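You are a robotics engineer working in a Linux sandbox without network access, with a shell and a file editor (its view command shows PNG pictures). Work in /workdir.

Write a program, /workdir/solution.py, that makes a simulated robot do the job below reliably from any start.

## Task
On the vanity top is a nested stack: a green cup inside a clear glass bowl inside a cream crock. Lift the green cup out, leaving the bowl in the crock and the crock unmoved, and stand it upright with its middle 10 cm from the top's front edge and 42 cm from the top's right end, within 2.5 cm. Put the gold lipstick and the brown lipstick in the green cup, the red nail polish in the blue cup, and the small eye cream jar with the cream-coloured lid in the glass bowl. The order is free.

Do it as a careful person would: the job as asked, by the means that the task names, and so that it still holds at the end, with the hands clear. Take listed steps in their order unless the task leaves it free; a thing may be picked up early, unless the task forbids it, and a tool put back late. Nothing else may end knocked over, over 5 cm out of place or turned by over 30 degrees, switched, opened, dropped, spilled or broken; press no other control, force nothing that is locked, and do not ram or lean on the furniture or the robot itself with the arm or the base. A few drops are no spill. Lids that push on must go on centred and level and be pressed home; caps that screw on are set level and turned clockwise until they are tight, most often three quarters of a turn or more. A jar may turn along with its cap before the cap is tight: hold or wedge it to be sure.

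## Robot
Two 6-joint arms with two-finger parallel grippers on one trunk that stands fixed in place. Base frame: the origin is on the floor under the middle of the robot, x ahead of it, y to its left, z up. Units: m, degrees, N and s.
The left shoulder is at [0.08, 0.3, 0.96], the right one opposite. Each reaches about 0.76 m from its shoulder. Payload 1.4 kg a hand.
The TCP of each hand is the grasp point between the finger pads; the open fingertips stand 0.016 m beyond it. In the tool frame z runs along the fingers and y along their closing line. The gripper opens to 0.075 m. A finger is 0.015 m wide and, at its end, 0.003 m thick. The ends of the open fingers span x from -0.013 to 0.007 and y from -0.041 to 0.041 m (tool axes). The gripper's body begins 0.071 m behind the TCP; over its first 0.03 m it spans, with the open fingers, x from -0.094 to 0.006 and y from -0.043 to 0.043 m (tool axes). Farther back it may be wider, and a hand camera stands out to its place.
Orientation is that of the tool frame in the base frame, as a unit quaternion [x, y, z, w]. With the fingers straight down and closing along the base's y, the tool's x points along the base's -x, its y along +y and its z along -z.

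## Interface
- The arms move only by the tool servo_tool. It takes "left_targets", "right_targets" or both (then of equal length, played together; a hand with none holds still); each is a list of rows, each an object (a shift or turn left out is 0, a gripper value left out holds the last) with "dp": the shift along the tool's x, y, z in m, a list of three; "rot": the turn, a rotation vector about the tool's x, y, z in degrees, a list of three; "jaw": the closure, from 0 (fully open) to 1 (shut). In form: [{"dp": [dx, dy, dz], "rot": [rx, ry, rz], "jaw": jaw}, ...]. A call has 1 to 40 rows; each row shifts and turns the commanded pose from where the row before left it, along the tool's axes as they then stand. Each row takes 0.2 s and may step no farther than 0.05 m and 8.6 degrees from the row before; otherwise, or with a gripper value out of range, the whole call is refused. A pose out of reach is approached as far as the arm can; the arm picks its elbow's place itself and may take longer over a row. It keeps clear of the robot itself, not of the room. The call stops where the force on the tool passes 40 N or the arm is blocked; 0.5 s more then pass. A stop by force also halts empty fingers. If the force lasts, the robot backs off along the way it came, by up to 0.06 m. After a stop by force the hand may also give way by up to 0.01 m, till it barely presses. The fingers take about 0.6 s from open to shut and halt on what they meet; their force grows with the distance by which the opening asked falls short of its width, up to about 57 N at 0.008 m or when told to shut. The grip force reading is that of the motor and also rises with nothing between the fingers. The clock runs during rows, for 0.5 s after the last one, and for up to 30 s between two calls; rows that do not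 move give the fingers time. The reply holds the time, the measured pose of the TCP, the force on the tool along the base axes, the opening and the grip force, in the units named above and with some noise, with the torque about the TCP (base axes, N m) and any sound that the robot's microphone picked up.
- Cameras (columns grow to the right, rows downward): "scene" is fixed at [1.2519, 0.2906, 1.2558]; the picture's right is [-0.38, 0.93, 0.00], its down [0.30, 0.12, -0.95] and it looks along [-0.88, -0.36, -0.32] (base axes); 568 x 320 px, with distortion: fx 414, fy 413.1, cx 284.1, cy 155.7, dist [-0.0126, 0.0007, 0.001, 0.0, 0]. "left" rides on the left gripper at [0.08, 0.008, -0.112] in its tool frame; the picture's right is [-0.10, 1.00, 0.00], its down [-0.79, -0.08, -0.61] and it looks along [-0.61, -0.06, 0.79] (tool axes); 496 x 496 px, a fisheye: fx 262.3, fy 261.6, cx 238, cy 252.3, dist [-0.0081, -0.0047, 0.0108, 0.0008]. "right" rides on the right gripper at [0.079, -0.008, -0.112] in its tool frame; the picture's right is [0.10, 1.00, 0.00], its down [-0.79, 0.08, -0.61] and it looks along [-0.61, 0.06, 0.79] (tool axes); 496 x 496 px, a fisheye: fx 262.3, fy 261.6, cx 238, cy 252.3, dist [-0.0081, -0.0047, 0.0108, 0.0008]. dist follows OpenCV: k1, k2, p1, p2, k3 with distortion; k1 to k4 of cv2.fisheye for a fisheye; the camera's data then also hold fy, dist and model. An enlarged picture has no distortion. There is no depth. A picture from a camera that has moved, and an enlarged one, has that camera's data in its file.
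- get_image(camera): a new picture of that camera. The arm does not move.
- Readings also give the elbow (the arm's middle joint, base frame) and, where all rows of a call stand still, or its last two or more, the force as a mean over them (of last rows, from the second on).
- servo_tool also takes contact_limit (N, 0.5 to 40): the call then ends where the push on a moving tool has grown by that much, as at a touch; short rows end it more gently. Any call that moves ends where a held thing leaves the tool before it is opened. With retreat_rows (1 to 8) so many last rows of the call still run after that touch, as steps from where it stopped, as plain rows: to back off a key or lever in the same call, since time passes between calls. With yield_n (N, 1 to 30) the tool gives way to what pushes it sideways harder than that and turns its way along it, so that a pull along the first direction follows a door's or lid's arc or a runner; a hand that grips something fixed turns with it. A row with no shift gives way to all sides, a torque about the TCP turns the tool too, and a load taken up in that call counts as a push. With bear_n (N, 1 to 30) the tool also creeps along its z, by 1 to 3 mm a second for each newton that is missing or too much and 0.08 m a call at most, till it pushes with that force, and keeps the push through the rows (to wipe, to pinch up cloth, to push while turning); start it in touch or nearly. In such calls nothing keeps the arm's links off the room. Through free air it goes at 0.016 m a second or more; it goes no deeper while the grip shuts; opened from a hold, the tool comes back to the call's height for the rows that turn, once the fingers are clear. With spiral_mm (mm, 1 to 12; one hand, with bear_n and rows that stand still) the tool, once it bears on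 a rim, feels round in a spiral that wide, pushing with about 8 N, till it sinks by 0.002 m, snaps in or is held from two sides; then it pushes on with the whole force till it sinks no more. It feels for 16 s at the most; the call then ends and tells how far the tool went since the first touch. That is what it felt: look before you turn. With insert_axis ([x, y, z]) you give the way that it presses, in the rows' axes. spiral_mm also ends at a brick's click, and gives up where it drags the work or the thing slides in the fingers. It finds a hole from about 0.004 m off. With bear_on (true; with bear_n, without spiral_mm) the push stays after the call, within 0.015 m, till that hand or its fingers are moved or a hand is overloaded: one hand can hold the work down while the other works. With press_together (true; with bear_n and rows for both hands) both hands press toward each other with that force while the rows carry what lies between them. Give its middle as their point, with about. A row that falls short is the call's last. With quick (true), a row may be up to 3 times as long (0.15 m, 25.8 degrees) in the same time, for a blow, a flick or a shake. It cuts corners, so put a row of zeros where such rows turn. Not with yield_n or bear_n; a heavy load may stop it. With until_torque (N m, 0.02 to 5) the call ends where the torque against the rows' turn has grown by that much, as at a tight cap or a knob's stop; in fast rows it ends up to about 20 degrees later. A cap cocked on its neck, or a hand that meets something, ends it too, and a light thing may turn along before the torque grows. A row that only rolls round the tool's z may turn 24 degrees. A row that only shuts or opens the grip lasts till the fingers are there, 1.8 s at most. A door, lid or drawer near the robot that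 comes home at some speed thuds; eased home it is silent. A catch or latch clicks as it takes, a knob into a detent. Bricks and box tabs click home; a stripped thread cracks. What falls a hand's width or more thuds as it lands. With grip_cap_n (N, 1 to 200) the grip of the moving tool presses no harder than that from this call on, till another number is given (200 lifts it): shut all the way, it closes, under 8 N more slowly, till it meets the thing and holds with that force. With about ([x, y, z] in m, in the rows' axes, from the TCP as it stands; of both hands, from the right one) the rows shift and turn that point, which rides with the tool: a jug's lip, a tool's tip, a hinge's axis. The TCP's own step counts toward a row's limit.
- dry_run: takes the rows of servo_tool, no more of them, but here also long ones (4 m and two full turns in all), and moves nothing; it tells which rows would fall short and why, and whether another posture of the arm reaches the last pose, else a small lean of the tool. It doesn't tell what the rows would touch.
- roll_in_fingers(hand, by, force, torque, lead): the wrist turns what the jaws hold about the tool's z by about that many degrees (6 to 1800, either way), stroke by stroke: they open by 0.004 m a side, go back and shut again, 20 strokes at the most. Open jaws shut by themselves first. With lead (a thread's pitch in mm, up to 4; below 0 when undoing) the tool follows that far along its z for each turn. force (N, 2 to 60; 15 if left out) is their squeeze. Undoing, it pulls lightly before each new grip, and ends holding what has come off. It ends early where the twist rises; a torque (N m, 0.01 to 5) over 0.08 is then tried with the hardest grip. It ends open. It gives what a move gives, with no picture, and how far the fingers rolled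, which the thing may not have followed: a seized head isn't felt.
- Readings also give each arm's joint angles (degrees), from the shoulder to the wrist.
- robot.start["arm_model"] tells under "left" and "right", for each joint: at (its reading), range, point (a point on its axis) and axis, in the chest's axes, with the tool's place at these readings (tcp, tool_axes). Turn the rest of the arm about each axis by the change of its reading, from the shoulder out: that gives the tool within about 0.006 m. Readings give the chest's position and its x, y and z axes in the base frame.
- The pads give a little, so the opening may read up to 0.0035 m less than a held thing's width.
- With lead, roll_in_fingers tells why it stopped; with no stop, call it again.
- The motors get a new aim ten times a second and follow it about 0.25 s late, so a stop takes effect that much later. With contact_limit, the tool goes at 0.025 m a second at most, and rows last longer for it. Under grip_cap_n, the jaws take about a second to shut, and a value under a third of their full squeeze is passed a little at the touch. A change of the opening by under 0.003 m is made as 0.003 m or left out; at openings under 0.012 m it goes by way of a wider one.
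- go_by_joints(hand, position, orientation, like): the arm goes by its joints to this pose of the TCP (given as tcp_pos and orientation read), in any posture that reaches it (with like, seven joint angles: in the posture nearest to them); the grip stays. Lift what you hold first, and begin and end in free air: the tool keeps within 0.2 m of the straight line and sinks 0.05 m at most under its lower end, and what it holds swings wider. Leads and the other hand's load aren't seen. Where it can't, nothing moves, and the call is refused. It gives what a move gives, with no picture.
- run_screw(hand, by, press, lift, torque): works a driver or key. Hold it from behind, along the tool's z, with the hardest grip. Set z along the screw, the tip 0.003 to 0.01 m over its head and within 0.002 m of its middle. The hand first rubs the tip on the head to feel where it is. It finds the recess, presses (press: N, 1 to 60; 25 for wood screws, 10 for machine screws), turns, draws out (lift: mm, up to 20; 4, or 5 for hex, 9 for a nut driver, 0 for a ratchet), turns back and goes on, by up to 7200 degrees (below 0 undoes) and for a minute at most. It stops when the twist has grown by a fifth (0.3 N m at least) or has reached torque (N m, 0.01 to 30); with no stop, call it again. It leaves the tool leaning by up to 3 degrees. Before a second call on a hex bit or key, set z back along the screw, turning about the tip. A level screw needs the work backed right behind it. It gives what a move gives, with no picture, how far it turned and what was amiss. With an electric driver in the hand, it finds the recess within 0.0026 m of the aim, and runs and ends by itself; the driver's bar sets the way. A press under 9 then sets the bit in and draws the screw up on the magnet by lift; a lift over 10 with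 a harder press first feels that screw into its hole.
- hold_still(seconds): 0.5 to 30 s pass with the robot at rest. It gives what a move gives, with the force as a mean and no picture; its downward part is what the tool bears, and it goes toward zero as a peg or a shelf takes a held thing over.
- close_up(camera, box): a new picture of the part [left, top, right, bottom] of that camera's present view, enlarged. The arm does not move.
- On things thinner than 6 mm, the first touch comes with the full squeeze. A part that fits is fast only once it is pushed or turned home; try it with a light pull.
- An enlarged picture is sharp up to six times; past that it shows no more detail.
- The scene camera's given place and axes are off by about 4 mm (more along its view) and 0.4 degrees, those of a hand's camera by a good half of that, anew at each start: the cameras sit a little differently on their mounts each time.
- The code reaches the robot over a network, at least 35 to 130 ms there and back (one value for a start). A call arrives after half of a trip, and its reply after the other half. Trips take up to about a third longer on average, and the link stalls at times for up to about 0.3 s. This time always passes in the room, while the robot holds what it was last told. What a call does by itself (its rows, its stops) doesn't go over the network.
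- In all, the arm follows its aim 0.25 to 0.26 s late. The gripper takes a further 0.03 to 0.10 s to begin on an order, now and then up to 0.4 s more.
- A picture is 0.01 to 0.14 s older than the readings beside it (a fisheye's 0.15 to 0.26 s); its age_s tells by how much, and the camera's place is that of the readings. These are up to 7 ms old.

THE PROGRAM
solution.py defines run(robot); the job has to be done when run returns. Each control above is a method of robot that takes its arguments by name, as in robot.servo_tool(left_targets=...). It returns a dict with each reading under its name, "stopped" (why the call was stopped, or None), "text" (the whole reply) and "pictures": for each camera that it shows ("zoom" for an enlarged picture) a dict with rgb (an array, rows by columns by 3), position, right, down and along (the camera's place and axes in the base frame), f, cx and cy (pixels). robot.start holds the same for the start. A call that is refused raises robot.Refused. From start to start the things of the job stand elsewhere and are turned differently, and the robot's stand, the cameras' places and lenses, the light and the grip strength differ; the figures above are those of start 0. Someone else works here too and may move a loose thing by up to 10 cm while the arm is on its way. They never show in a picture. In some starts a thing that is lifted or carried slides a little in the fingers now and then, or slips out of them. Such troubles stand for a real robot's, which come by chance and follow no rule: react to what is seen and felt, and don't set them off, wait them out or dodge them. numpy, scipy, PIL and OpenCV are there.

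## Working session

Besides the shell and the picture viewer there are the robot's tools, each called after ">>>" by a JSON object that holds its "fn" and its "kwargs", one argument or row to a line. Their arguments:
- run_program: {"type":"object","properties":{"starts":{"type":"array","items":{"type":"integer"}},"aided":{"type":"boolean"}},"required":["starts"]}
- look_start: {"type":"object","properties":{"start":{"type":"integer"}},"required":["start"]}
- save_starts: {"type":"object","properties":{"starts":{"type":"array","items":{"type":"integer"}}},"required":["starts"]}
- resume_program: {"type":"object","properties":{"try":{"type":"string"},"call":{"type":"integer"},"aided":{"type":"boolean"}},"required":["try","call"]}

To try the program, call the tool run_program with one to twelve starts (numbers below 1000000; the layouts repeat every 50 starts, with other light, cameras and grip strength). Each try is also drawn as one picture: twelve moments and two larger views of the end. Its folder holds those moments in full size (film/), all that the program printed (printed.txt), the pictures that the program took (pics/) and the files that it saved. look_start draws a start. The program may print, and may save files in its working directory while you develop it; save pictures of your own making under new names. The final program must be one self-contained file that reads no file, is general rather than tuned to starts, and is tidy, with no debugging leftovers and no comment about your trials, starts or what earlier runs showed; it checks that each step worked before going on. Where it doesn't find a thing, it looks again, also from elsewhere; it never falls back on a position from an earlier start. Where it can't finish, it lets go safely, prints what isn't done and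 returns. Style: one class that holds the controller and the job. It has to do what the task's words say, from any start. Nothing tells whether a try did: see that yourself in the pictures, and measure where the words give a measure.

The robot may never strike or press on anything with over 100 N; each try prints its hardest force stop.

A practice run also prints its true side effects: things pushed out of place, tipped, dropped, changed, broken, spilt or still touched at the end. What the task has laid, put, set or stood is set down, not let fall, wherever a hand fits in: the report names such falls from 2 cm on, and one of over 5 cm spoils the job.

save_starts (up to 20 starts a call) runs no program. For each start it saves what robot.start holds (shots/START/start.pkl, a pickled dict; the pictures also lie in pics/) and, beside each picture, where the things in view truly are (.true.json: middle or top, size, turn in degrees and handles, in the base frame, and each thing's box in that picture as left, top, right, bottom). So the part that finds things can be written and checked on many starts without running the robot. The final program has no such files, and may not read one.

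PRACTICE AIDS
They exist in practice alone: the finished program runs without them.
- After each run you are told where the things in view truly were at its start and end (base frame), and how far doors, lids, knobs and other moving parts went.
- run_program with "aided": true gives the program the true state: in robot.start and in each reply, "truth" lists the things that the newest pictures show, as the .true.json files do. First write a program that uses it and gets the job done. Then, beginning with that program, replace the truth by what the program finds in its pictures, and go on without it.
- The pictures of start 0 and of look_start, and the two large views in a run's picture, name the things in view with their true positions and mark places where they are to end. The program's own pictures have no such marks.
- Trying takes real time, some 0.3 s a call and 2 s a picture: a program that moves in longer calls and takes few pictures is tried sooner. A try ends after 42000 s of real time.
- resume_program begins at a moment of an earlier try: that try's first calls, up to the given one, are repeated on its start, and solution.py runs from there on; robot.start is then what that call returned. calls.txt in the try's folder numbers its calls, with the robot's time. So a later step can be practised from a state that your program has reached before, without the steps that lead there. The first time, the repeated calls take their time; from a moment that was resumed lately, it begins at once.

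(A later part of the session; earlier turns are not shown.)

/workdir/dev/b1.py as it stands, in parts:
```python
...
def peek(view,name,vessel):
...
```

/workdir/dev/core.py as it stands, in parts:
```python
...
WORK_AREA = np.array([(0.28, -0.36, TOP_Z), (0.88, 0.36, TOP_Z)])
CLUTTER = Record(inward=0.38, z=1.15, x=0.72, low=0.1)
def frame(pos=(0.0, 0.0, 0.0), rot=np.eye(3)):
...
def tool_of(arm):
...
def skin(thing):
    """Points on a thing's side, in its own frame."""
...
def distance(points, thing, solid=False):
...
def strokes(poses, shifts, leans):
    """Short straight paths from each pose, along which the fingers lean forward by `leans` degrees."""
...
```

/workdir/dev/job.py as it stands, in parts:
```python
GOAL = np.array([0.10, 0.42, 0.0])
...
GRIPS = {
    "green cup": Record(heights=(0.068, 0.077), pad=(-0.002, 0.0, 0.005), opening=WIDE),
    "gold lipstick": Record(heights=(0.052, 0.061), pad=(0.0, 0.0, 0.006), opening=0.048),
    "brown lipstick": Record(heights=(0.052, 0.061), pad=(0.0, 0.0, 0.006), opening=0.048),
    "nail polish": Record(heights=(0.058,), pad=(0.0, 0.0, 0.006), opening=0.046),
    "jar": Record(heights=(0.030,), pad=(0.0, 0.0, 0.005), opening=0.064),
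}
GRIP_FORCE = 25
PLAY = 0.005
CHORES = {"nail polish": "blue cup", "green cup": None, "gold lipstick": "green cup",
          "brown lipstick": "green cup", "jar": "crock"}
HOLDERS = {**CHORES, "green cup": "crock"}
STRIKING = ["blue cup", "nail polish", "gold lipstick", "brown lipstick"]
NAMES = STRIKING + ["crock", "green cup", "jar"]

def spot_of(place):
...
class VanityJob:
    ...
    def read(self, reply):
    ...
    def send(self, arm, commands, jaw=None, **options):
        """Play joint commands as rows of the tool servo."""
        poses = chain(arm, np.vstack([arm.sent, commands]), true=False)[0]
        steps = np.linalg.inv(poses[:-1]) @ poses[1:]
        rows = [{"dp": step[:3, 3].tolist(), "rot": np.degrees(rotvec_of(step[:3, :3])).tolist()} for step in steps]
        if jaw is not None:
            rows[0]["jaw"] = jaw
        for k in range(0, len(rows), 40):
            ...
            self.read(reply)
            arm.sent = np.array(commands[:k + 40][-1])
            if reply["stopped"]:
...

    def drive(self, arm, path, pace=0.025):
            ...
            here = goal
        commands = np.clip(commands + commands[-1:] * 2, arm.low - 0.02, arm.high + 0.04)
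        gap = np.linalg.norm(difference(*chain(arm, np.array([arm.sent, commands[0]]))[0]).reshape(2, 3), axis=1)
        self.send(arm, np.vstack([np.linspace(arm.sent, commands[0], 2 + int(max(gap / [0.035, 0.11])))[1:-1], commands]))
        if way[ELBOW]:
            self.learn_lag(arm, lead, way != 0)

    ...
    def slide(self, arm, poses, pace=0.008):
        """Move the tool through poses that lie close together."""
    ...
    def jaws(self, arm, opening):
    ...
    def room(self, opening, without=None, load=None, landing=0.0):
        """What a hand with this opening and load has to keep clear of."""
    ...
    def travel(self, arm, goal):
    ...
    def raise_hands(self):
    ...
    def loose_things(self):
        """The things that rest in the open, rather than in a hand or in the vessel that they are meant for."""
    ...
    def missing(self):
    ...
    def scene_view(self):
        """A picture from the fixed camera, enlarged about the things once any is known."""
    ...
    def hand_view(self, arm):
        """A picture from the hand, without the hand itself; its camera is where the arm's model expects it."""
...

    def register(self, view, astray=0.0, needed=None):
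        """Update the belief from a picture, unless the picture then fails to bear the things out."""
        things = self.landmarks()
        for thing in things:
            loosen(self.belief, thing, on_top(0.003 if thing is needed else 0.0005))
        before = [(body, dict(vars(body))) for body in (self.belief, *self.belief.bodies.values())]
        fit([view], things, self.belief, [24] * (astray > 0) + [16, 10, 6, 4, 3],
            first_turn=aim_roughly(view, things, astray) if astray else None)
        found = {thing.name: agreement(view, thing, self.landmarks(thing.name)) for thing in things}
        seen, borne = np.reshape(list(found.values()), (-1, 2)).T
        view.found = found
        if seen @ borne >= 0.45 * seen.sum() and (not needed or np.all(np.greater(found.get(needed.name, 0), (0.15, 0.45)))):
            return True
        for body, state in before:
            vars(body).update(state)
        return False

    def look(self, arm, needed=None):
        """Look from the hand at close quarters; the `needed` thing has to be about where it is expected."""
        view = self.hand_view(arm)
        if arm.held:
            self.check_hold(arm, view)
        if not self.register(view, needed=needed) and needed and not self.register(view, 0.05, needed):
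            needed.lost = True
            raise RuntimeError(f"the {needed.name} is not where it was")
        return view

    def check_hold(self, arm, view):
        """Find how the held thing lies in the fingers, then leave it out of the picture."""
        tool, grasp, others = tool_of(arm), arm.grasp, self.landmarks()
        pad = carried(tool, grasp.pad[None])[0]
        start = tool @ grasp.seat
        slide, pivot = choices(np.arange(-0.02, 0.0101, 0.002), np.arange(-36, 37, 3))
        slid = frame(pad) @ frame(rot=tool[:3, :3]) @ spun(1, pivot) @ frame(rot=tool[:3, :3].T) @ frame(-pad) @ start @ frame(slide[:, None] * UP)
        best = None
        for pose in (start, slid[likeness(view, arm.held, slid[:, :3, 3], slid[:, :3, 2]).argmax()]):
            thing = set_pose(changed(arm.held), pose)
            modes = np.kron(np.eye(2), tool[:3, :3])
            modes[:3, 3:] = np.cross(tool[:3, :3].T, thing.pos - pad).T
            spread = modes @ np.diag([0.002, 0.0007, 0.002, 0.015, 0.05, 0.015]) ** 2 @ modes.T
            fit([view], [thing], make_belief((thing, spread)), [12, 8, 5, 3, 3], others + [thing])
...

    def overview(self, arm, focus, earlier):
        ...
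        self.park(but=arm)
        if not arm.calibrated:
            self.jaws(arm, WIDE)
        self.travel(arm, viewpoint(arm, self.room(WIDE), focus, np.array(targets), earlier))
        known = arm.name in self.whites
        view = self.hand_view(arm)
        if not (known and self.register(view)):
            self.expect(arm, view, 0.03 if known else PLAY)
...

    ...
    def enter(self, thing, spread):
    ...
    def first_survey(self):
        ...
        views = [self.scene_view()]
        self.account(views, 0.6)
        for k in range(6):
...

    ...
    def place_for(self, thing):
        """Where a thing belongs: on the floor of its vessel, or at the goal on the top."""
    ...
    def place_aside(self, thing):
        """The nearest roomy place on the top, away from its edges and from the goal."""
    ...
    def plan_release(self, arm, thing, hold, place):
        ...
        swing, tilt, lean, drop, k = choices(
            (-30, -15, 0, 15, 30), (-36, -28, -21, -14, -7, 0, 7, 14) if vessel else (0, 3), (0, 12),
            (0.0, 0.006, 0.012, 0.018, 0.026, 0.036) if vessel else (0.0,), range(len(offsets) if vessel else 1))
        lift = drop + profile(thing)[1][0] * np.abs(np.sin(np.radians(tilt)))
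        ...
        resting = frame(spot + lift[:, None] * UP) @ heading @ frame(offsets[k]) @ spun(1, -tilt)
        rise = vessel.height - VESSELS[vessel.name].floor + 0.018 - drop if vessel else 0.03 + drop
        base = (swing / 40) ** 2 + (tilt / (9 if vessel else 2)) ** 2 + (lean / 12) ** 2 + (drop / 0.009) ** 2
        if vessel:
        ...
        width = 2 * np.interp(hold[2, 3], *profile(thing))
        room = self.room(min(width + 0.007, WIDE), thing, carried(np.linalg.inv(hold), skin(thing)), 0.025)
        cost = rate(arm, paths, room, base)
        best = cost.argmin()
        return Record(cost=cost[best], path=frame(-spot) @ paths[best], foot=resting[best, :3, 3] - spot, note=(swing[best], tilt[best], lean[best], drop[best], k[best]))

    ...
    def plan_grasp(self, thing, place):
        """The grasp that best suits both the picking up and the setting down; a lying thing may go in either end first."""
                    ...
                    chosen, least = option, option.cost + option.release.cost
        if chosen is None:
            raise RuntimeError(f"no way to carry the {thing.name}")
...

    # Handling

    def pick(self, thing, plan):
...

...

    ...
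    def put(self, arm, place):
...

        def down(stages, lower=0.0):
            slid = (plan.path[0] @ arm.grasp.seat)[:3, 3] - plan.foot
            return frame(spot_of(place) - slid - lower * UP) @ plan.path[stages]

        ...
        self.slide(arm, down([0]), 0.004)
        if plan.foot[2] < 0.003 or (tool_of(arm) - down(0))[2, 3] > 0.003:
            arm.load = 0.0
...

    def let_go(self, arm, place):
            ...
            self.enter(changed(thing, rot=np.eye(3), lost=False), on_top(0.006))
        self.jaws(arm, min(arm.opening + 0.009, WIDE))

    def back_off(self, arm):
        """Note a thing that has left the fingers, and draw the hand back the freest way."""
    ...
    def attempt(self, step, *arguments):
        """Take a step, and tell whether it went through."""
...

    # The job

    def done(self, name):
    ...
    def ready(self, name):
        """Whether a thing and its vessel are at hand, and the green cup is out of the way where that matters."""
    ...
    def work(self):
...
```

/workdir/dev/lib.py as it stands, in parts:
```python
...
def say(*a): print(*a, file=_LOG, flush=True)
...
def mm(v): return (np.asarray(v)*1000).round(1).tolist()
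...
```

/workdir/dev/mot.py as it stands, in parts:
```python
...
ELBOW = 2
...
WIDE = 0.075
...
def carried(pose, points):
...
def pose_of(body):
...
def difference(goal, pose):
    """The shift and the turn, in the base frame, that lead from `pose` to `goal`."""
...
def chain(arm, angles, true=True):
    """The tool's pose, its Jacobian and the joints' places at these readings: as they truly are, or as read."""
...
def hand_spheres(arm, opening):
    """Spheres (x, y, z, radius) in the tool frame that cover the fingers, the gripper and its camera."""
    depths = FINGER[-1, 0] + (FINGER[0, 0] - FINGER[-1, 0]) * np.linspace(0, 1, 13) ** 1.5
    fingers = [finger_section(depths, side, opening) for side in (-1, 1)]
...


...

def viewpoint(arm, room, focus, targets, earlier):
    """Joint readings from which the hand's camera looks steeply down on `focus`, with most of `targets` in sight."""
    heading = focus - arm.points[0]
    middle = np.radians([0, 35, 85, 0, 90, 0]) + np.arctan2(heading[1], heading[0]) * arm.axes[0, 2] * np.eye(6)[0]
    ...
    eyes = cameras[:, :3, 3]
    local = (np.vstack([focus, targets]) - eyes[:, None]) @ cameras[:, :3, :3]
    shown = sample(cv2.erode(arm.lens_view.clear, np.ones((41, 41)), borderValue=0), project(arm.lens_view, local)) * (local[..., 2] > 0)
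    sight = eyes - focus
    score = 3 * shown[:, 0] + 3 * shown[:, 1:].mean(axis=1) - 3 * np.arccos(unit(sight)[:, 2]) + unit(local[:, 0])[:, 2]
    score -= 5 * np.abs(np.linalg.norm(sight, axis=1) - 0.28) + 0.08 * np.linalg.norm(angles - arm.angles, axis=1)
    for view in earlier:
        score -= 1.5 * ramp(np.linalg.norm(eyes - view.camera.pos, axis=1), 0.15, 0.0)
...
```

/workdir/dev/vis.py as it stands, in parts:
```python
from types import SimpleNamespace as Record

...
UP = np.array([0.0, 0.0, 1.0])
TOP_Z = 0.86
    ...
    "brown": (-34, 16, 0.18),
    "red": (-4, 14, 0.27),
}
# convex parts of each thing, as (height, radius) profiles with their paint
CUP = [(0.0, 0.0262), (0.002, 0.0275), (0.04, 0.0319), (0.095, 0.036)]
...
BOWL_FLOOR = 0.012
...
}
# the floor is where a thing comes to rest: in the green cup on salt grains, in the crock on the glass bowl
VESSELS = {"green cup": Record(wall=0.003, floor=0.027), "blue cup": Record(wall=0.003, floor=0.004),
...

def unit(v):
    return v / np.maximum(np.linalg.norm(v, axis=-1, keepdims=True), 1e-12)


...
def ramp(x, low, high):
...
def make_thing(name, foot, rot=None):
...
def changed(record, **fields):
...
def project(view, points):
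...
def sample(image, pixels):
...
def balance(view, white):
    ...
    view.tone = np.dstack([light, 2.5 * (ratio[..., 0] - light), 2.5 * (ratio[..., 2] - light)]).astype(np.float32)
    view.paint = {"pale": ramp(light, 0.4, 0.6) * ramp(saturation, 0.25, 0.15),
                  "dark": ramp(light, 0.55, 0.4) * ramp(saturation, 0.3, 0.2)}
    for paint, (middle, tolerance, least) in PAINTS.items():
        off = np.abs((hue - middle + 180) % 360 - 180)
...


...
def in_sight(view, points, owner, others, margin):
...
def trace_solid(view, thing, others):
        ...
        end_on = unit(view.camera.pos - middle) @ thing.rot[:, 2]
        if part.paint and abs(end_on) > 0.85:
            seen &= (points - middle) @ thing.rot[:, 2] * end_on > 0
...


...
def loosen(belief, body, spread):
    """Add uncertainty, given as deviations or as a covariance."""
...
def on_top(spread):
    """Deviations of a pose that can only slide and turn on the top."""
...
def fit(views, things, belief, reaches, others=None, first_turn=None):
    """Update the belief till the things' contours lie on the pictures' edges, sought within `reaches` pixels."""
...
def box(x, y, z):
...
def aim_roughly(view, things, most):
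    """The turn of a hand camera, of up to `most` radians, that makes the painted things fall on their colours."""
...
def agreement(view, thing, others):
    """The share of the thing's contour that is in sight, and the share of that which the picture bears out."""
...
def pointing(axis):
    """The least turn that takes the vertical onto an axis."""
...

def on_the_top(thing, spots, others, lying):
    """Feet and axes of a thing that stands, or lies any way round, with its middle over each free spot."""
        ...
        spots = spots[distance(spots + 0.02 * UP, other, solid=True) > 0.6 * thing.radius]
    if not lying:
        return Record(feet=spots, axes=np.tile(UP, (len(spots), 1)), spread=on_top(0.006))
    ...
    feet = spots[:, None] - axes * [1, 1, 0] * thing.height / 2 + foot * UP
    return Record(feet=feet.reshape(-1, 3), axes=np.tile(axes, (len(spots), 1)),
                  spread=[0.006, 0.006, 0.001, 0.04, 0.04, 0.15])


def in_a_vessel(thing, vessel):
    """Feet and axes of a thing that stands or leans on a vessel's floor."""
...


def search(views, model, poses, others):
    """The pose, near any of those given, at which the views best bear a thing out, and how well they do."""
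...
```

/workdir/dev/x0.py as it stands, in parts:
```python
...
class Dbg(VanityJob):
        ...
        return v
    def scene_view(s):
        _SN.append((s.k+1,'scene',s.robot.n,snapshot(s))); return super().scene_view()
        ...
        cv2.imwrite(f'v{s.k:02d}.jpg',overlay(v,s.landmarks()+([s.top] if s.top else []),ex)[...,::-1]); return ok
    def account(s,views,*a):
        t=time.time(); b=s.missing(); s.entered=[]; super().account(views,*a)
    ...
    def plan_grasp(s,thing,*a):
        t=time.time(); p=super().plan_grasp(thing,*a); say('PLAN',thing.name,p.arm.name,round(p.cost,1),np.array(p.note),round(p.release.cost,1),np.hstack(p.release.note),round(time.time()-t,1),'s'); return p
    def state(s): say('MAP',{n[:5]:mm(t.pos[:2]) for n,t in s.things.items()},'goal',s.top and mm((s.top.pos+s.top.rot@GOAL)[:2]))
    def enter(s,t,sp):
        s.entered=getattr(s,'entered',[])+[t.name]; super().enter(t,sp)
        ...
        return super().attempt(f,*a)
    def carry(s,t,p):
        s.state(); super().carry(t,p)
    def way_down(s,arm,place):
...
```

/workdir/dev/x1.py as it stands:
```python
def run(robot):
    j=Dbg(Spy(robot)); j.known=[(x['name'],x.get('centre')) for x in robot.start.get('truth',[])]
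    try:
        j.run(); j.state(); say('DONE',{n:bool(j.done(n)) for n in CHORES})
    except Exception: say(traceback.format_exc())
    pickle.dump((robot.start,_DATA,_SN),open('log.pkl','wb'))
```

```bash
cd /workdir/dev && python - <<'E'
def sub(s,a,b):
    assert s.count(a)==1,(s.count(a),a)
    return s.replace(a,b)
def between(s,a,b,new):
    i=s.index(a); j=s.index(b,i)
    return s[:i]+new+s[j:]
s=open('vis.py').read()
s=sub(s,'''    "red": (-4, 14, 0.27),
''','''    "red": (-4, 14, 0.27),
    "red in blue light": (22, 32, 0.4),
''')
s=between(s,'# the floor is where','\n\ndef unit','''# the floor is where a thing comes to rest, which in the green cup and in the crock's glass bowl is on salt grains
VESSELS = {"green cup": Record(wall=0.003, floor=0.027), "blue cup": Record(wall=0.003, floor=0.004),
           "crock": Record(wall=0.006, floor=0.020), "stack": Record(wall=0.006, floor=0.020)}
# what shows of a thing through a vessel's mouth: a round patch of paint, this high over the thing's foot
PATCHES = {"nail polish": Record(paint="red in blue light", radius=0.002, height=0.03),
           "gold lipstick": Record(paint="gold", radius=0.005, height=0.068),
           "brown lipstick": Record(paint="brown", radius=0.005, height=0.068),
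           "jar": Record(paint="bright", radius=0.013, height=0.04)}
''')
s=sub(s,'''ramp(saturation, 0.25, 0.15),
''','''ramp(saturation, 0.25, 0.15),
                  "bright": ramp(light, 0.65, 0.8) * ramp(saturation, 0.3, 0.2),
''')
s=sub(s,"if part.paint and abs(end_on) > 0.85:","if part.paint and abs(end_on) > (0.7 if thing.name in VESSELS else 0.85):")
s=between(s,'def on_the_top','    if not lying','''def resting(thing, spots, lying):
    """Feet and axes of a thing that stands, or lies any way round, with its middle over each spot."""
''')
s=between(s,'def in_a_vessel','def search','''def peek(view, name, vessel):
    """Where, in the vessel's frame, the view shows a thing's patch through the mouth, or None."""
    patch, steps = PATCHES[name], np.arange(-0.042, 0.0421, 0.001)
    offsets = box(steps, steps, [VESSELS[vessel.name].floor + patch.height])
    points = carried(pose_of(vessel), offsets)
    seen = in_sight(view, points, None, [vessel], 0.0) & (np.hypot(*offsets[:, :2].T) < vessel.radius + 0.002)
    shown = (sample(view.paint[patch.paint], project(view, points)) * seen).reshape(len(steps), -1)
    disc = cv2.getStructuringElement(cv2.MORPH_ELLIPSE, (round(2000 * patch.radius) + 1,) * 2)
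    cover = cv2.filter2D(shown, -1, disc / disc.sum(), borderType=cv2.BORDER_CONSTANT).ravel()
    return offsets[cover > 0.95 * cover.max()].mean(axis=0) if cover.max() > 0.8 else None


''')
open('vis.py','w').write(s)

s=open('mot.py').read()
s=sub(s,"np.linspace(0, 1, 13) ** 1.5","np.linspace(0, 1, 19) ** 1.4")
s=between(s,'def viewpoint','    heading = focus','''def viewpoint(arm, room, focus, targets, earlier):
    """Joint readings from which the hand's camera looks steeply down on `focus`, with most of `targets` in sight."""
''')
s=sub(s,'''    local = (np.vstack([focus, targets]) - eyes[:, None]) @ cameras[:, :3, :3]
''','''    around = focus + box((-0.03, 0.03), (-0.03, 0.03), (0.02, 0.09))
    local = (np.vstack([around, targets]) - eyes[:, None]) @ cameras[:, :3, :3]
''')
s=sub(s,"np.ones((41, 41))","np.ones((31, 31))")
s=between(s,"    sight = eyes - focus","    for view in earlier","""    sight = eyes - around.mean(axis=0)
    score = 5 * shown[:, :8].mean(axis=1) + 2.5 * shown[:, 8:].mean(axis=1) + unit(local[:, :8].mean(axis=1))[:, 2]
    score -= 3 * np.arccos(unit(sight)[:, 2]) + 5 * np.abs(np.linalg.norm(sight, axis=1) - 0.24)
    score -= 0.08 * np.linalg.norm(angles - arm.angles, axis=1)
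""")
open('mot.py','w').write(s)

s=open('job.py').read()
s=sub(s,'''HOLDERS = {**CHORES, "green cup": "crock"}
''','')
s=between(s,'''        poses = chain(arm, np.vstack([arm.sent, commands]), true=False)[0]''','''        steps = np.linalg.inv''','''        commands = np.vstack([arm.sent, commands])
        poses = chain(arm, commands, true=False)[0]
        strides = np.linalg.norm(difference(poses[1:], poses[:-1]).reshape(-1, 2, 3), axis=2) / [0.035, 0.11]
        commands = np.vstack([np.linspace(start, end, 2 + int(stride.max()))[1:]
                              for start, end, stride in zip(commands, commands[1:], strides)])
        poses = chain(arm, np.vstack([arm.sent, commands]), true=False)[0]
''')
s=sub(s,"arm.sent = np.array(commands[:k + 40][-1])","arm.sent = commands[:k + 40][-1]")
s=between(s,"        commands = np.clip(commands + commands[-1:] * 2","        if way[ELBOW]","""        self.send(arm, np.clip(commands + commands[-1:] * 2, arm.low - 0.02, arm.high + 0.04))
""")
s=between(s,"    def register(self","    def check_hold",'''    def register(self, view, astray=0.0, needed=None):
        """Update the belief from the things that a picture bears out, if they outweigh those that it doesn't."""
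        landmarks = self.landmarks()
        for thing in landmarks:
            loosen(self.belief, thing, on_top(0.003 if thing is needed else 0.0005))
        before = [(body, dict(vars(body))) for body in (self.belief, *self.belief.bodies.values())]
        things = landmarks
        for _ in range(2):
            fit([view], things, self.belief, [24] * (astray > 0) + [16, 10, 6, 4, 3], landmarks,
                aim_roughly(view, things, astray) if astray else None)
            seen, borne = np.reshape([agreement(view, thing, self.landmarks(thing.name)) for thing in landmarks], (-1, 2)).T
            view.found = {t.name: (a, b) for t, a, b in zip(landmarks, seen, borne)}
            fitting = [thing for thing, stray in zip(landmarks, (seen > 0.2) & (borne < 0.4)) if not stray]
            convincing = seen @ (borne > 0.5) >= 0.5 * seen.sum()
            if convincing and len(fitting) >= len(things):
                return True
            for body, state in before:
                vars(body).update(state)
            things = fitting
        return False

    def doubt(self, view, needed=None):
        """Give up the things that a picture contradicts, and the `needed` one unless it bears that out."""
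        gone = []
        for thing in self.landmarks():
            seen, borne = agreement(view, thing, self.landmarks(thing.name))
            if (seen < 0.15 or borne < 0.45) if thing is needed else (seen > 0.4 and borne < 0.3):
                gone.append(thing)
        for thing in gone:
            thing.lost, thing.sought = True, 0
        return [thing.name for thing in gone]

    def look(self, arm, needed=None):
        """Look from the hand at close quarters, to make sure that things are about where they are expected."""
        view = self.hand_view(arm)
        if arm.held:
            self.check_hold(arm, view)
        if self.register(view, 0.0, needed) or self.register(view, 0.05, needed):
            gone = self.doubt(view, needed)
        else:
            gone = [needed.name] if needed else []
        if gone or needed and needed.lost:
            raise RuntimeError(f"the {', '.join(gone or [needed.name])} is not where it was")

''')
s=sub(s,'''        if not arm.calibrated:
            self.jaws(arm, WIDE)
        self.travel(arm, viewpoint(arm, self.room(WIDE), focus, np.array(targets), earlier))
''','''        self.travel(arm, viewpoint(arm, self.room(WIDE), focus, np.array(targets), earlier))
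        if not arm.calibrated or arm.opening < WIDE - 0.002:
            self.jaws(arm, WIDE)
''')
open('job.py','w').write(s)
E
grep -n "def " job.py | sed -n 28,70p
```

```text
291:    def overview(self, arm, focus, earlier):
308:    def spots(self):
314:    def enter(self, thing, spread):
319:    def seek(self, views, name, least):
336:    def account(self, views, least):
354:    def find_top(self, views):
362:    def first_survey(self):
375:    def survey(self, arm, focus):
396:    def place_for(self, thing):
403:    def place_aside(self, thing):
413:    def plan_release(self, arm, thing, hold, place):
442:    def grasps(self, arm, thing):
466:    def plan_grasp(self, thing, place):
484:    def pick(self, thing, plan):
487:        def along(path):
511:    def way_down(self, arm, place):
517:    def put(self, arm, place):
520:        def down(stages, lower=0.0):
541:    def let_go(self, arm, place):
552:    def back_off(self, arm):
569:    def attempt(self, step, *arguments):
578:    def carry(self, thing, place):
594:    def done(self, name):
602:    def ready(self, name):
608:    def work(self):
622:    def run(self):
```

```bash
cd /workdir/dev && cat > ed.py <<'E'
def sub(s,a,b):
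    assert s.count(a)==1,(s.count(a),a)
    return s.replace(a,b)
def between(s,a,b,new):
    assert s.count(a)==1,(s.count(a),a)
    i=s.index(a); j=s.index(b,i+1) if b else len(s)
    return s[:i]+new+s[j:]
E
python - <<'E'
from ed import *
s=open('vis.py').read()
s=sub(s,"""    seen = in_sight(view, points, None, [vessel], 0.0) & (np.hypot(*offsets[:, :2].T) < vessel.radius + 0.002)
""","""    seen = in_sight(view, points, None, [vessel], 0.0) & (np.hypot(*offsets[:, :2].T) < vessel.radius + 0.002)
    seen &= unit(view.camera.pos - points)[:, 2] > 0.6
""")
open('vis.py','w').write(s)
s=open('job.py').read()
s=between(s,"    def doubt(self","    def check_hold",'''    def glance(self, arm, needed=None):
        """A picture from the hand at close quarters, or None if it doesn't fit what is known."""
        view = self.hand_view(arm)
        if arm.held:
            self.check_hold(arm, view)
        return view if self.register(view, 0.0, needed) or self.register(view, 0.05, needed) else None

    def doubt(self, view):
        """Give up the things that a picture contradicts; the green cup and the crock go together while nested."""
        found = [(thing, *agreement(view, thing, self.landmarks(thing.name))) for thing in self.landmarks()]
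        for thing, seen, borne in found:
            thing.lost = seen > 0.4 and borne < 0.3
        pair = [thing for thing in self.loose_things() if thing.name in ("green cup", "crock")]
        if len(pair) == 2 and np.linalg.norm((pair[0].pos - pair[1].pos)[:2]) < 0.025:
            pair[0].lost = pair[1].lost = pair[0].lost or pair[1].lost

    def look(self, arm, needed=None):
        """Make sure that the things in sight, and the `needed` one above all, are about where they are expected."""
        if needed:
            needed.lost = False
        expected = self.landmarks()
        view = self.glance(arm, needed)
        if view:
            self.doubt(view)
        if needed and not (view and np.greater(agreement(view, needed, self.landmarks(needed.name)), (0.15, 0.45)).all()):
            needed.lost = True
        for thing in expected:
            if thing.lost:
                raise RuntimeError(f"the {thing.name} is not where it was")

''')
s=between(s,"    def spots(self)","    def enter(",'''    def search_top(self, views, name, lying=False):
        """Search the free part of the top for a thing."""
        model, others = make_thing(name, UP), self.landmarks()
        if self.top:
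            spots = carried(pose_of(self.top), box(np.arange(0.02, CLUTTER.inward, 0.004), np.arange(0.02, 0.62, 0.004), [0.0]))
        else:
            spots = box(*(np.arange(low, high + 1e-6, 0.004) for low, high in WORK_AREA.T))
        for other in others:
            spots = spots[distance(spots + 0.02 * UP, other, solid=True) > 0.6 * model.radius]
        return search(views, model, resting(model, spots, lying), others)

''')
s=between(s,"    def seek(self","    def find_top",'''    def search_vessel(self, views, name):
        """Tell whether a thing shows in the vessel that it is meant for, and note how it leans there."""
        thing, vessel = self.things.get(name), self.things.get(CHORES.get(name))
        for view in views if thing and vessel and not vessel.lost else []:
            patch = peek(view, name, vessel)
            if patch is not None:
                foot = thing.seat[:3, 3] if thing.within else VESSELS[vessel.name].floor * UP
                thing.within, thing.seat, thing.lost = vessel.name, frame(foot, pointing(unit(patch - foot))), False
                return True
        return False

    def seek(self, views, name):
        """Seek a thing in its vessel, else standing on the top, else lying there."""
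        if not self.search_vessel(views, name):
            found = self.search_top(views, name)
            if self.top and name in PATCHES and found.score < 0.8:
                lying = self.search_top(views, name, lying=True)
                found = lying if lying.score > found.score + 0.05 else found
            if found.score > CONVINCING:
                self.enter(found.thing, np.add(found.spread, on_top(0.01)))

    def account(self, views):
        """Doubt the things that the newest view contradicts, and seek those that are missing."""
        self.doubt(views[-1])
        sought = self.missing()
        if "green cup" in sought and "crock" in sought:
            stack = self.search_top(views, "stack")
            if stack.score > CONVINCING:
                self.enter(make_thing("crock", stack.thing.pos), on_top(0.02))
                self.enter(make_thing("green cup", stack.thing.pos + BOWL_FLOOR * UP), on_top(0.02))
        for name in NAMES if self.top else STRIKING:
            if name in self.missing():
                self.seek(views, name)
        if self.missing() != sought:
            fit(views, self.landmarks(), self.belief, [5, 3, 3])

''')
s=s.replace(", 0.55)\n",")\n").replace("self.account(views, 0.6)","self.account(views)")
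s=sub(s,"PLAY = 0.005\n","PLAY = 0.005\nCONVINCING = 0.55\n")
s=sub(s,'''NAMES = STRIKING + ["crock", "green cup", "jar"]''','''NAMES = ["crock", "green cup", *STRIKING, "jar"]''')
s=between(s,"    def place_aside(","    def plan_release",'''    def places_aside(self, thing):
        """A few roomy places on the top, near a thing and within reach of both arms, but away from the goal."""
        offsets = box(np.arange(0.05, 0.25, 0.01), np.arange(0.05, 0.5, 0.01), [0.0])
        spots = carried(pose_of(self.top), offsets)
        gap = np.linalg.norm(offsets - GOAL, axis=1) - 0.07 * (thing.name != "green cup")
        for other in self.loose_things():
            gap = np.minimum(gap, distance(spots + 0.01 * UP, other, solid=True))
        far = np.max([np.linalg.norm(spots - arm.points[1], axis=1) for arm in self.arms], axis=0)
        merit = np.minimum(gap - thing.radius, 0.05) - 0.1 * np.linalg.norm(spots - thing.pos, axis=1) - (far - 0.64).clip(0)
        for _ in range(5):
            offset = offsets[merit.argmax()]
            merit[np.linalg.norm(offsets - offset, axis=1) < 0.04] = -np.inf
            yield Record(vessel=None, body=self.top, offset=offset)

''')
s=sub(s,"""(-36, -28, -21, -14, -7, 0, 7, 14) if vessel else (0, 3), (0, 12),
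            (0.0, 0.006, 0.012, 0.018, 0.026, 0.036) if vessel else (0.0,), range""","""(-36, -28, -21, -14, -7, 0, 7, 14) if vessel else (-12, -9, -6, -3, 0, 3), (0, 12),
            (-0.003, 0.004, 0.01, 0.015, 0.022, 0.034) if vessel else (-0.003,), range""")
s=sub(s,"vessel else 0.03 + drop","vessel else 0.03 - drop")
s=sub(s,"(drop / 0.009) ** 2","((drop + 0.003) / 0.01) ** 2")
s=sub(s,"foot=resting[best, :3, 3] - spot, note","foot=resting[best, :3, 3] - spot, touches=drop[best] < 0, note")
s=sub(s,"min(width + 0.007, WIDE)","min(width + RELEASE, WIDE)")
s=sub(s,"GRIP_FORCE = 25\n","GRIP_FORCE = 25\nRELEASE = 0.008\n")
s=between(s,"        if chosen is None:","    # Handling",'''        return chosen and changed(chosen, place=place)

    def choose(self, thing):
        """The plan to carry a thing to its place; failing that, to set aside a neighbour or the thing itself."""
        place = self.place_for(thing)
        ends = np.array([thing.pos, spot_of(place)]) + 0.02 * UP
        gaps = {other.name: distance(ends, other).min() for other in self.landmarks(thing.name) if other.name in PATCHES}
        movable = [self.things[name] for name in sorted(gaps, key=gaps.get) if gaps[name] < 0.09] + [thing]
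        for load, target in [(thing, place)] + [(other, next(self.places_aside(other))) for other in movable]:
            plan = self.plan_grasp(load, target)
            if plan:
                return plan
        raise RuntimeError(f"no way to carry the {thing.name}")

''')
s=sub(s,'''    def pick(self, thing, plan):
        arm, opening, planned = plan.arm, GRIPS[thing.name].opening, thing.rot
''','''    def pick(self, plan):
        arm, thing, planned = plan.arm, self.things[plan.thing.name], plan.thing.rot
        opening = GRIPS[thing.name].opening
        if plan.thing is not thing:
            self.enter(plan.thing, LYING)
''')
s=sub(s,'''        def down(stages, lower=0.0):''','''        def down(stages):''')
s=sub(s,"spot_of(place) - slid - lower * UP","spot_of(place) - slid")
s=between(s,"        if plan.foot[2] < 0.003 or","    def let_go",'''        if plan.touches or (tool_of(arm) - down(0))[2, 3] > 0.003:
            arm.load *= not plan.touches
            self.slide(arm, down([0]), 0.002)
        if (tool_of(arm) - down(0))[2, 3] > 0.02:
            raise RuntimeError(f"something is in the way of the {thing.name}")
        self.let_go(arm, place)
        self.back_off(arm)

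''')
s=sub(s,'''        self.jaws(arm, min(arm.opening + 0.009, WIDE))
''','''        opening = min(arm.opening + RELEASE, WIDE)
        for _ in range(3):
            self.jaws(arm, opening)
            if arm.opening > opening - 0.002:
                return
            self.jaws(arm, arm.opening - 0.003)
            self.slide(arm, [frame(0.006 * UP) @ tool_of(arm)])
''')
s=sub(s,'''    def let_go(self, arm, place):
''','''    def let_go(self, arm, place):
        """Open the fingers; should they jam against a vessel's wall, ease them off it and open them higher up."""
''')
s=between(s,"    def carry(self","    # The job",'''    def recover(self, arm):
        """Draw back after a mishap and, if the hand is still laden, see what has changed."""
        self.back_off(arm)
        if arm.held:
            self.account([view for view in (self.scene_view(), self.glance(arm)) if view])

    def carry(self, thing):
        """Carry out a plan for a thing; if setting it down keeps failing, set it down nearby."""
        plan = self.choose(thing)
        arm = self.busy = plan.arm
        if not self.attempt(self.pick, plan):
            self.attempt(self.recover, arm)
        for place in itertools.chain([plan.place] * 3, self.places_aside(self.things[plan.thing.name])):
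            if not arm.held:
                return
            if not self.attempt(self.put, arm, place):
                self.attempt(self.recover, arm)

    def let_down(self, arm):
        """As a last resort, lower the held thing where it is and let go of it."""
        tool = tool_of(arm)
        height = carried(tool @ arm.grasp.seat, skin(arm.held))[:, 2].min() - TOP_Z
        self.attempt(self.slide, arm, strokes(tool[None], -height * UP, [0.0])[0, 1:])
        self.let_go(arm, Record(vessel=None, body=arm.held, offset=np.zeros(3)))
        self.back_off(arm)

''')
s=between(s,"    def work(self)",None,'''    def work(self):
        tries = dict.fromkeys(CHORES, 0)
        self.raise_hands()
        self.first_survey()
        while self.top:
            waiting = [name for name in CHORES if not self.done(name) and self.ready(name) and tries[name] < 6]
            if not waiting:
                break
            thing = self.things[min(waiting, key=lambda name: tries[name] // 2)]
            tries[thing.name] += 1
            self.attempt(self.carry, thing)
            if self.busy.held:
                return self.let_down(self.busy)
            self.attempt(self.survey, self.busy, thing.pos)

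    def run(self):
        self.attempt(self.work)
        self.attempt(self.park)
        for name, vessel in CHORES.items():
            if not self.done(name):
                print(f"Not done: the {name} is not {PLACES[vessel]}.")
''')
s=sub(s,'STRIKING = [','''PLACES = {None: "at its place", "blue cup": "in the blue cup", "green cup": "in the green cup", "crock": "in the glass bowl"}
STRIKING = [''')
open('job.py','w').write(s)
s=open('vis.py').read()
s=sub(s,"from types import","import itertools\nfrom types import")
s=sub(s,"""np.tile(axes, (len(spots), 1)),
                  spread=[0.006, 0.006, 0.001, 0.04, 0.04, 0.15])""","np.tile(axes, (len(spots), 1)), spread=LYING)")
s=sub(s,"# what shows of a thing","LYING = [0.006, 0.006, 0.001, 0.04, 0.04, 0.15]\n# what shows of a thing")
open('vis.py','w').write(s)

s=open('x0.py').read()
s=sub(s,"def account(s,views,*a):","def account(s,views,*a):")
s=sub(s,"p=super().plan_grasp(thing,*a); say(","p=super().plan_grasp(thing,*a)\n        if not p: say('PLAN none',thing.name); return p\n        say(")
s=sub(s,"def carry(s,t,p):\n        s.state(); super().carry(t,p)","def carry(s,t):\n        s.state(); super().carry(t)\n    def search_vessel(s,views,name):\n        r=super().search_vessel(views,name)\n        if r: say('  within',name,mm(s.things[name].seat[:3,3]),mm(s.things[name].seat[:3,2]*0.07))\n        return r")
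s=sub(s,"    def scene_view(s):","    def doubt(s,v):\n        b=s.missing(); super().doubt(v)\n        if b!=s.missing(): say('DOUBT',[n for n in s.missing() if n not in b])\n    def scene_view(s):")
open('x0.py','w').write(s)
E
./build.sh x1.py; python -m pyflakes core.py 2>/dev/null; cat p1.py; timeout 500 python p1.py 0 1 2 10
```

```text
from lib import *
from util import load
import sys,json,glob
for s in map(int,sys.argv[1:]):
    st=load(s); j=VanityJob(Record(start=st)); T,top=true_things(json.load(open(glob.glob(f'/workdir/shots/{s}/pics/*scene.true.json')[0]))['things'])
    j.top=top
    for t in T.values(): j.enter(t,on_top(0.002))
    print('start',s,mm(T['crock'].pos),mm(T['blue cup'].pos))
    for n in CHORES:
        t0=time.time(); th=j.things[n]; pl=j.place_for(th)
        try:
            p=j.plan_grasp(th,pl); q=solve(p.arm,np.r_[frame(th.pos)@p.inward[[0]],frame(th.pos)@p.upward[[-1]],frame(spot_of(pl))@p.release.path[[4,0]]])[0]
            print('  ',n,p.arm.name,round(p.cost,1),np.array(p.note),round(p.release.cost,1),np.hstack(p.release.note),'elbow',np.degrees(q[:,2]).round(),round(time.time()-t0,1),'s')
            th.pos=spot_of(pl)+p.release.foot*[1,1,0]
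        except RuntimeError as e: print('  ',e); th.pos=spot_of(pl)
        if pl.vessel: th.within=pl.vessel.name; th.seat=np.linalg.inv(pose_of(pl.vessel))@pose_of(th)
start 0 [636.0, -99.0, 860.0] [512.0, -192.0, 860.0]
   nail polish right 0.6 [18.     0.058  1.     0.   ] 6.7 [ 0.    0.   12.    0.01  0.  ] elbow [99. 94. 61. 65.] 5.0 s
   green cup left 8.6 [66.     0.077 15.    10.   ] 0.5 [ 0.     0.     0.    -0.003  0.   ] elbow [45. 50. 81. 85.] 1.5 s
   gold lipstick left 2.5 [54.     0.061  1.     0.   ] 5.1 [0.   7.   0.   0.01 1.  ] elbow [94. 91. 55. 72.] 5.9 s
   brown lipstick left 2.5 [54.     0.061  2.     0.   ] 7.0 [0.    0.    0.    0.015 5.   ] elbow [104. 100.  45.  65.] 8.7 s
   jar right 1.8 [42.    0.03  2.    0.  ] 4.0 [-15.      0.     12.      0.004   0.   ] elbow [86. 82. 62. 49.] 3.0 s
start 1 [672.0, -64.0, 860.0] [523.0, -183.0, 860.0]
   nail polish right 0.7 [18.     0.058  1.     0.   ] 6.8 [ 0.    0.   12.    0.01  0.  ] elbow [84. 79. 55. 59.] 5.2 s
   green cup left 11.5 [66.     0.077 11.    10.   ] 0.6 [ 0.     0.     0.    -0.003  0.   ] elbow [38. 45. 70. 75.] 1.3 s
   gold lipstick left 2.3 [50.     0.061  1.     0.   ] 6.0 [ 0.    7.   12.    0.01  1.  ] elbow [82. 78. 60. 51.] 4.6 s
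   brown lipstick left 2.5 [54.     0.061  2.     0.   ] 7.6 [ 0.     0.    12.     0.015  5.   ] elbow [103.  99.  62.  51.] 7.6 s
   jar right 2.0 [50.    0.03  2.    0.  ] 6.6 [-15.     0.    12.     0.01   0.  ] elbow [80. 77. 56. 37.] 2.3 s
start 2 [601.0, -134.0, 860.0] [469.0, -234.0, 860.0]
   nail polish right 0.8 [18.     0.058  1.     0.   ] 6.1 [0.   0.   0.   0.01 0.  ] elbow [111. 106.  56.  84.] 5.1 s
   green cup right 3.7 [62.     0.077 12.     0.   ] 2.1 [15.     0.     0.    -0.003  0.   ] elbow [99. 86. 43. 51.] 1.9 s
   gold lipstick left 2.3 [50.     0.061  1.     0.   ] 4.8 [0.   7.   0.   0.01 1.  ] elbow [93. 90. 57. 74.] 7.8 s
   brown lipstick left 2.5 [54.     0.061  1.     0.   ] 6.4 [0.    0.    0.    0.015 5.   ] elbow [104. 100.  58.  74.] 9.3 s
   jar right 1.7 [38.    0.03  0.    0.  ] 2.7 [-15.      0.      0.      0.004   0.   ] elbow [96. 92. 45. 64.] 3.7 s
start 10 [707.0, -28.0, 860.0] [571.0, -141.0, 860.0]
   nail polish right 1.0 [38.     0.058  2.     0.   ] 8.1 [ 0.    -7.    12.     0.015  0.   ] elbow [99. 95. 57. 56.] 4.7 s
   green cup left 17.6 [78.     0.077 32.    10.   ] 10.4 [ 0.    -6.     0.    -0.003  0.   ] elbow [28. 34. 63. 67.] 1.1 s
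   gold lipstick left 2.5 [54.     0.061  2.     0.   ] 6.8 [ 0.    7.   12.    0.01  1.  ] elbow [80. 76. 54. 43.] 3.5 s
   brown lipstick left 2.8 [58.     0.061  2.     0.   ] 8.2 [ 0.     0.    12.     0.015  5.   ] elbow [105. 102.  56.  44.] 7.0 s
   jar right 2.9 [54.    0.03  1.    0.  ] 11.7 [-15.      7.     12.      0.015   0.   ] elbow [66. 63. 54. 36.] 1.8 s
```

>>> {"fn": "run_program", "kwargs": {
  "starts": [1,18,2,3],
  "aided": true
}}

```text
start 1: the program ran to its end; ended at 344 s after 148 calls; force stops 0; side effects: none; picture: runs/018_start1/film.png
truly, at the start (base frame, m): tumbler middle [0.672, -0.064, 0.92], turned -135.0 degrees; right vanity top top [0.679, -0.028, 0.86], turned -135.0 degrees; eye cream jar middle [0.559, 0.021, 0.878], turned -135.0 degrees; glass blending bowl middle [0.672, -0.064, 0.892], turned -135.0 degrees; lipstick middle [0.601, 0.092, 0.893], turned -135.0 degrees; nail polish bottle middle [0.424, -0.085, 0.878], turned -135.0 degrees; rinse cup middle [0.523, -0.183, 0.908], turned 101.0 degrees; lipstick middle [0.481, -0.028, 0.893], turned -135.0 degrees; nail polish cap middle [0.424, -0.085, 0.913], turned -135.0 degrees; lipstick cap middle [0.481, -0.028, 0.91], turned -135.0 degrees; lipstick cap middle [0.601, 0.092, 0.91], turned -135.0 degrees; eye cream jar lid middle [0.559, 0.021, 0.893], turned -135.0 degrees; right vanity drawer middle [0.603, -0.069, 0.705], slid to 0.0 (shut 0.0, open 0.328); salt crock middle [0.672, -0.064, 0.898], turned -135.0 degrees; right tip-out tray middle [0.769, 0.313, 0.717], turned to -0.0 degrees (shut 0.0, open 40.0); room spray middle [0.819, -0.284, 0.981], turned -175.0 degrees
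truly, at the end (base frame, m): tumbler middle [0.687, 0.155, 0.908], turned -128.0 degrees; right vanity top top [0.679, -0.028, 0.86], turned -135.0 degrees; eye cream jar middle [0.67, -0.065, 0.897], turned -164.0 degrees; glass blending bowl middle [0.672, -0.064, 0.892], turned -135.0 degrees; lipstick middle [0.679, 0.16, 0.919], turned -119.0 degrees; nail polish bottle middle [0.517, -0.176, 0.882], turned -150.0 degrees; rinse cup middle [0.522, -0.183, 0.908], turned 102.0 degrees; lipstick middle [0.695, 0.149, 0.927], turned -119.0 degrees; nail polish cap middle [0.517, -0.176, 0.917], turned -150.0 degrees; lipstick cap middle [0.674, 0.16, 0.936], turned -119.0 degrees; lipstick cap middle [0.692, 0.152, 0.943], turned -119.0 degrees
truly, parts that move: right vanity drawer slides from 0 (shut) to 328 (open) mm: 0 at the start, 0 to 0 on the way, 0 at the end; right tip-out tray turns from 0 (shut) to 40 (open) degrees: -0 at the start, -0 to -0 on the way, -0 at the end; room spray button slides from 0 (shut) to 3 (open) mm: -0 at the start, -0 to -0 on the way, -0 at the end; detangler spray button slides from 0 (shut) to 6 (open) mm: -0 at the start, -0 to -0 on the way, -0 at the end; curl mist spray button slides from 0 (shut) to 6 (open) mm: -0 at the start, -0 to -0 on the way, -0 at the end

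start 18: the program ran to its end; ended at 325 s after 137 calls; force stops 0; side effects: none; picture: runs/018_start18/film.png
truly, at the start (base frame, m): tumbler middle [0.707, -0.028, 0.92], turned -135.0 degrees; right vanity top top [0.714, 0.007, 0.86], turned -135.0 degrees; eye cream jar middle [0.594, 0.057, 0.878], turned -135.0 degrees; glass blending bowl middle [0.707, -0.028, 0.892], turned -135.0 degrees; lipstick middle [0.636, 0.127, 0.893], turned -135.0 degrees; nail polish bottle middle [0.46, -0.049, 0.878], turned -135.0 degrees; rinse cup middle [0.567, -0.127, 0.908], turned -129.0 degrees; lipstick middle [0.516, 0.007, 0.893], turned -135.0 degrees; nail polish cap middle [0.46, -0.05, 0.913], turned -135.0 degrees; lipstick cap middle [0.636, 0.127, 0.91], turned -135.0 degrees; eye cream jar lid middle [0.594, 0.057, 0.893], turned -135.0 degrees; lipstick cap middle [0.516, 0.007, 0.91], turned -135.0 degrees; right vanity drawer middle [0.638, -0.034, 0.705], slid to 0.0 (shut 0.0, open 0.328); salt crock middle [0.707, -0.028, 0.898], turned -135.0 degrees; right tip-out tray middle [0.805, 0.348, 0.717], turned to -0.0 degrees (shut 0.0, open 40.0)
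truly, at the end (base frame, m): tumbler middle [0.721, 0.189, 0.908], turned -124.0 degrees; right vanity top top [0.714, 0.007, 0.86], turned -135.0 degrees; eye cream jar middle [0.708, -0.029, 0.895], turned -161.0 degrees; glass blending bowl middle [0.707, -0.028, 0.892], turned -135.0 degrees; lipstick middle [0.71, 0.192, 0.919], turned -131.0 degrees; nail polish bottle middle [0.554, -0.132, 0.882], turned -153.0 degrees; rinse cup middle [0.564, -0.127, 0.908], turned -131.0 degrees; lipstick middle [0.729, 0.188, 0.927], turned -125.0 degrees; nail polish cap middle [0.554, -0.132, 0.917], turned -153.0 degrees; lipstick cap middle [0.705, 0.193, 0.936], turned -131.0 degrees; lipstick cap middle [0.725, 0.19, 0.943], turned -125.0 degrees; folded bath towel middle [0.461, -0.815, 1.064], turned -136.0 degrees; folded bath towel middle [0.457, -0.81, 1.161], turned -133.0 degrees
truly, parts that move: right vanity drawer slides from 0 (shut) to 328 (open) mm: 0 at the start, 0 to 0 on the way, 0 at the end; right tip-out tray turns from 0 (shut) to 40 (open) degrees: -0 at the start, -0 to -0 on the way, -0 at the end; room spray button slides from 0 (shut) to 3 (open) mm: -0 at the start, -0 to -0 on the way, -0 at the end; detangler spray button slides from 0 (shut) to 6 (open) mm: -0 at the start, -0 to -0 on the way, -0 at the end; curl mist spray button slides from 0 (shut) to 6 (open) mm: -0 at the start, -0 to -0 on the way, -0 at the end

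start 2: the program ran to its end; ended at 354 s after 144 calls; force stops 0; side effects: none; picture: runs/018_start2/film.png
truly, at the start (base frame, m): tumbler middle [0.601, -0.134, 0.92], turned -135.0 degrees; right vanity top top [0.608, -0.099, 0.86], turned -135.0 degrees; eye cream jar middle [0.488, -0.049, 0.878], turned -135.0 degrees; glass blending bowl middle [0.601, -0.134, 0.892], turned -135.0 degrees; lipstick middle [0.53, 0.021, 0.893], turned -135.0 degrees; nail polish bottle middle [0.354, -0.156, 0.878], turned -135.0 degrees; rinse cup middle [0.469, -0.234, 0.908], turned 22.0 degrees; lipstick middle [0.41, -0.099, 0.893], turned -135.0 degrees; nail polish cap middle [0.354, -0.156, 0.913], turned -135.0 degrees; lipstick cap middle [0.41, -0.099, 0.91], turned -135.0 degrees; lipstick cap middle [0.53, 0.021, 0.91], turned -135.0 degrees; eye cream jar lid middle [0.488, -0.049, 0.893], turned -135.0 degrees; right vanity drawer middle [0.532, -0.14, 0.705], slid to 0.0 (shut 0.0, open 0.328); salt crock middle [0.601, -0.134, 0.898], turned -135.0 degrees; right tip-out tray middle [0.698, 0.242, 0.717], turned to -0.0 degrees (shut 0.0, open 40.0)
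truly, at the end (base frame, m): tumbler middle [0.622, 0.082, 0.908], turned -122.0 degrees; right vanity top top [0.608, -0.099, 0.86], turned -135.0 degrees; eye cream jar middle [0.601, -0.134, 0.901], turned -164.0 degrees; glass blending bowl middle [0.601, -0.134, 0.891], turned -135.0 degrees; lipstick middle [0.613, 0.084, 0.918], turned -127.0 degrees; nail polish bottle middle [0.458, -0.226, 0.882], turned -70.0 degrees; rinse cup middle [0.466, -0.234, 0.908], turned 23.0 degrees; lipstick middle [0.642, 0.079, 0.93], turned -93.0 degrees; nail polish cap middle [0.458, -0.226, 0.917], turned -70.0 degrees; eye cream jar lid middle [0.6, -0.133, 0.916], turned -164.0 degrees; salt crock middle [0.601, -0.134, 0.898], turned -135.0 degrees; room spray button middle [0.748, -0.355, 1.114], slid to -0.0 (shut 0.0, open 0.003); room spray middle [0.748, -0.355, 0.981], turned -175.0 degrees; lipstick cap middle [0.607, 0.085, 0.934], turned -127.0 degrees; lipstick cap middle [0.643, 0.08, 0.947], turned -93.0 degrees; detangler spray button middle [0.785, -0.293, 1.108], slid to -0.0 (shut 0.0, open 0.006)
truly, parts that move: right vanity drawer slides from 0 (shut) to 328 (open) mm: 0 at the start, 0 to 0 on the way, 0 at the end; right tip-out tray turns from 0 (shut) to 40 (open) degrees: -0 at the start, -0 to -0 on the way, -0 at the end; room spray button slides from 0 (shut) to 3 (open) mm: -0 at the start, -0 to -0 on the way, -0 at the end; detangler spray button slides from 0 (shut) to 6 (open) mm: -0 at the start, -0 to -0 on the way, -0 at the end; curl mist spray button slides from 0 (shut) to 6 (open) mm: -0 at the start, -0 to -0 on the way, -0 at the end

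start 3: the program ran to its end; ended at 346 s after 139 calls; force stops 0; side effects: none; picture: runs/018_start3/film.png
truly, at the start (base frame, m): tumbler middle [0.636, -0.099, 0.92], turned -135.0 degrees; right vanity top top [0.643, -0.064, 0.86], turned -135.0 degrees; eye cream jar middle [0.523, -0.014, 0.878], turned -135.0 degrees; glass blending bowl middle [0.636, -0.099, 0.892], turned -135.0 degrees; lipstick middle [0.566, 0.057, 0.893], turned -135.0 degrees; nail polish bottle middle [0.389, -0.12, 0.878], turned -135.0 degrees; rinse cup middle [0.495, -0.18, 0.908], turned 15.0 degrees; lipstick middle [0.445, -0.064, 0.893], turned -135.0 degrees; nail polish cap middle [0.389, -0.12, 0.913], turned -135.0 degrees; lipstick cap middle [0.445, -0.064, 0.91], turned -135.0 degrees; lipstick cap middle [0.566, 0.057, 0.91], turned -135.0 degrees; salt crock middle [0.636, -0.099, 0.898], turned -135.0 degrees; eye cream jar lid middle [0.523, -0.014, 0.893], turned -135.0 degrees; right vanity drawer middle [0.568, -0.105, 0.705], slid to 0.0 (shut 0.0, open 0.328); right tip-out tray middle [0.734, 0.277, 0.717], turned to -0.0 degrees (shut 0.0, open 40.0); room spray middle [0.783, -0.32, 0.981], turned -175.0 degrees
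truly, at the end (base frame, m): tumbler middle [0.66, 0.115, 0.908], turned -103.0 degrees; right vanity top top [0.643, -0.064, 0.86], turned -135.0 degrees; eye cream jar middle [0.635, -0.099, 0.9], turned -177.0 degrees; glass blending bowl middle [0.636, -0.099, 0.891], turned -135.0 degrees; lipstick middle [0.653, 0.11, 0.922], turned -113.0 degrees; nail polish bottle middle [0.48, -0.185, 0.882], turned -151.0 degrees; rinse cup middle [0.493, -0.18, 0.908], turned 14.0 degrees; lipstick middle [0.662, 0.129, 0.925], turned -113.0 degrees; nail polish cap middle [0.48, -0.185, 0.917], turned -151.0 degrees; lipstick cap middle [0.655, 0.131, 0.941], turned -113.0 degrees; eye cream jar lid middle [0.635, -0.099, 0.915], turned -177.0 degrees; lipstick cap middle [0.647, 0.111, 0.938], turned -113.0 degrees; room spray button middle [0.783, -0.32, 1.114], slid to -0.0 (shut 0.0, open 0.003); salt crock middle [0.636, -0.099, 0.898], turned -135.0 degrees
truly, parts that move: right vanity drawer slides from 0 (shut) to 328 (open) mm: 0 at the start, 0 to 0 on the way, 0 at the end; right tip-out tray turns from 0 (shut) to 40 (open) degrees: -0 at the start, -0 to -0 on the way, -0 at the end; room spray button slides from 0 (shut) to 3 (open) mm: -0 at the start, -0 to -0 on the way, -0 at the end; detangler spray button slides from 0 (shut) to 6 (open) mm: -0 at the start, -0 to -0 on the way, -0 at the end; curl mist spray button slides from 0 (shut) to 6 (open) mm: -0 at the start, -0 to -0 on the way, -0 at the end
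```

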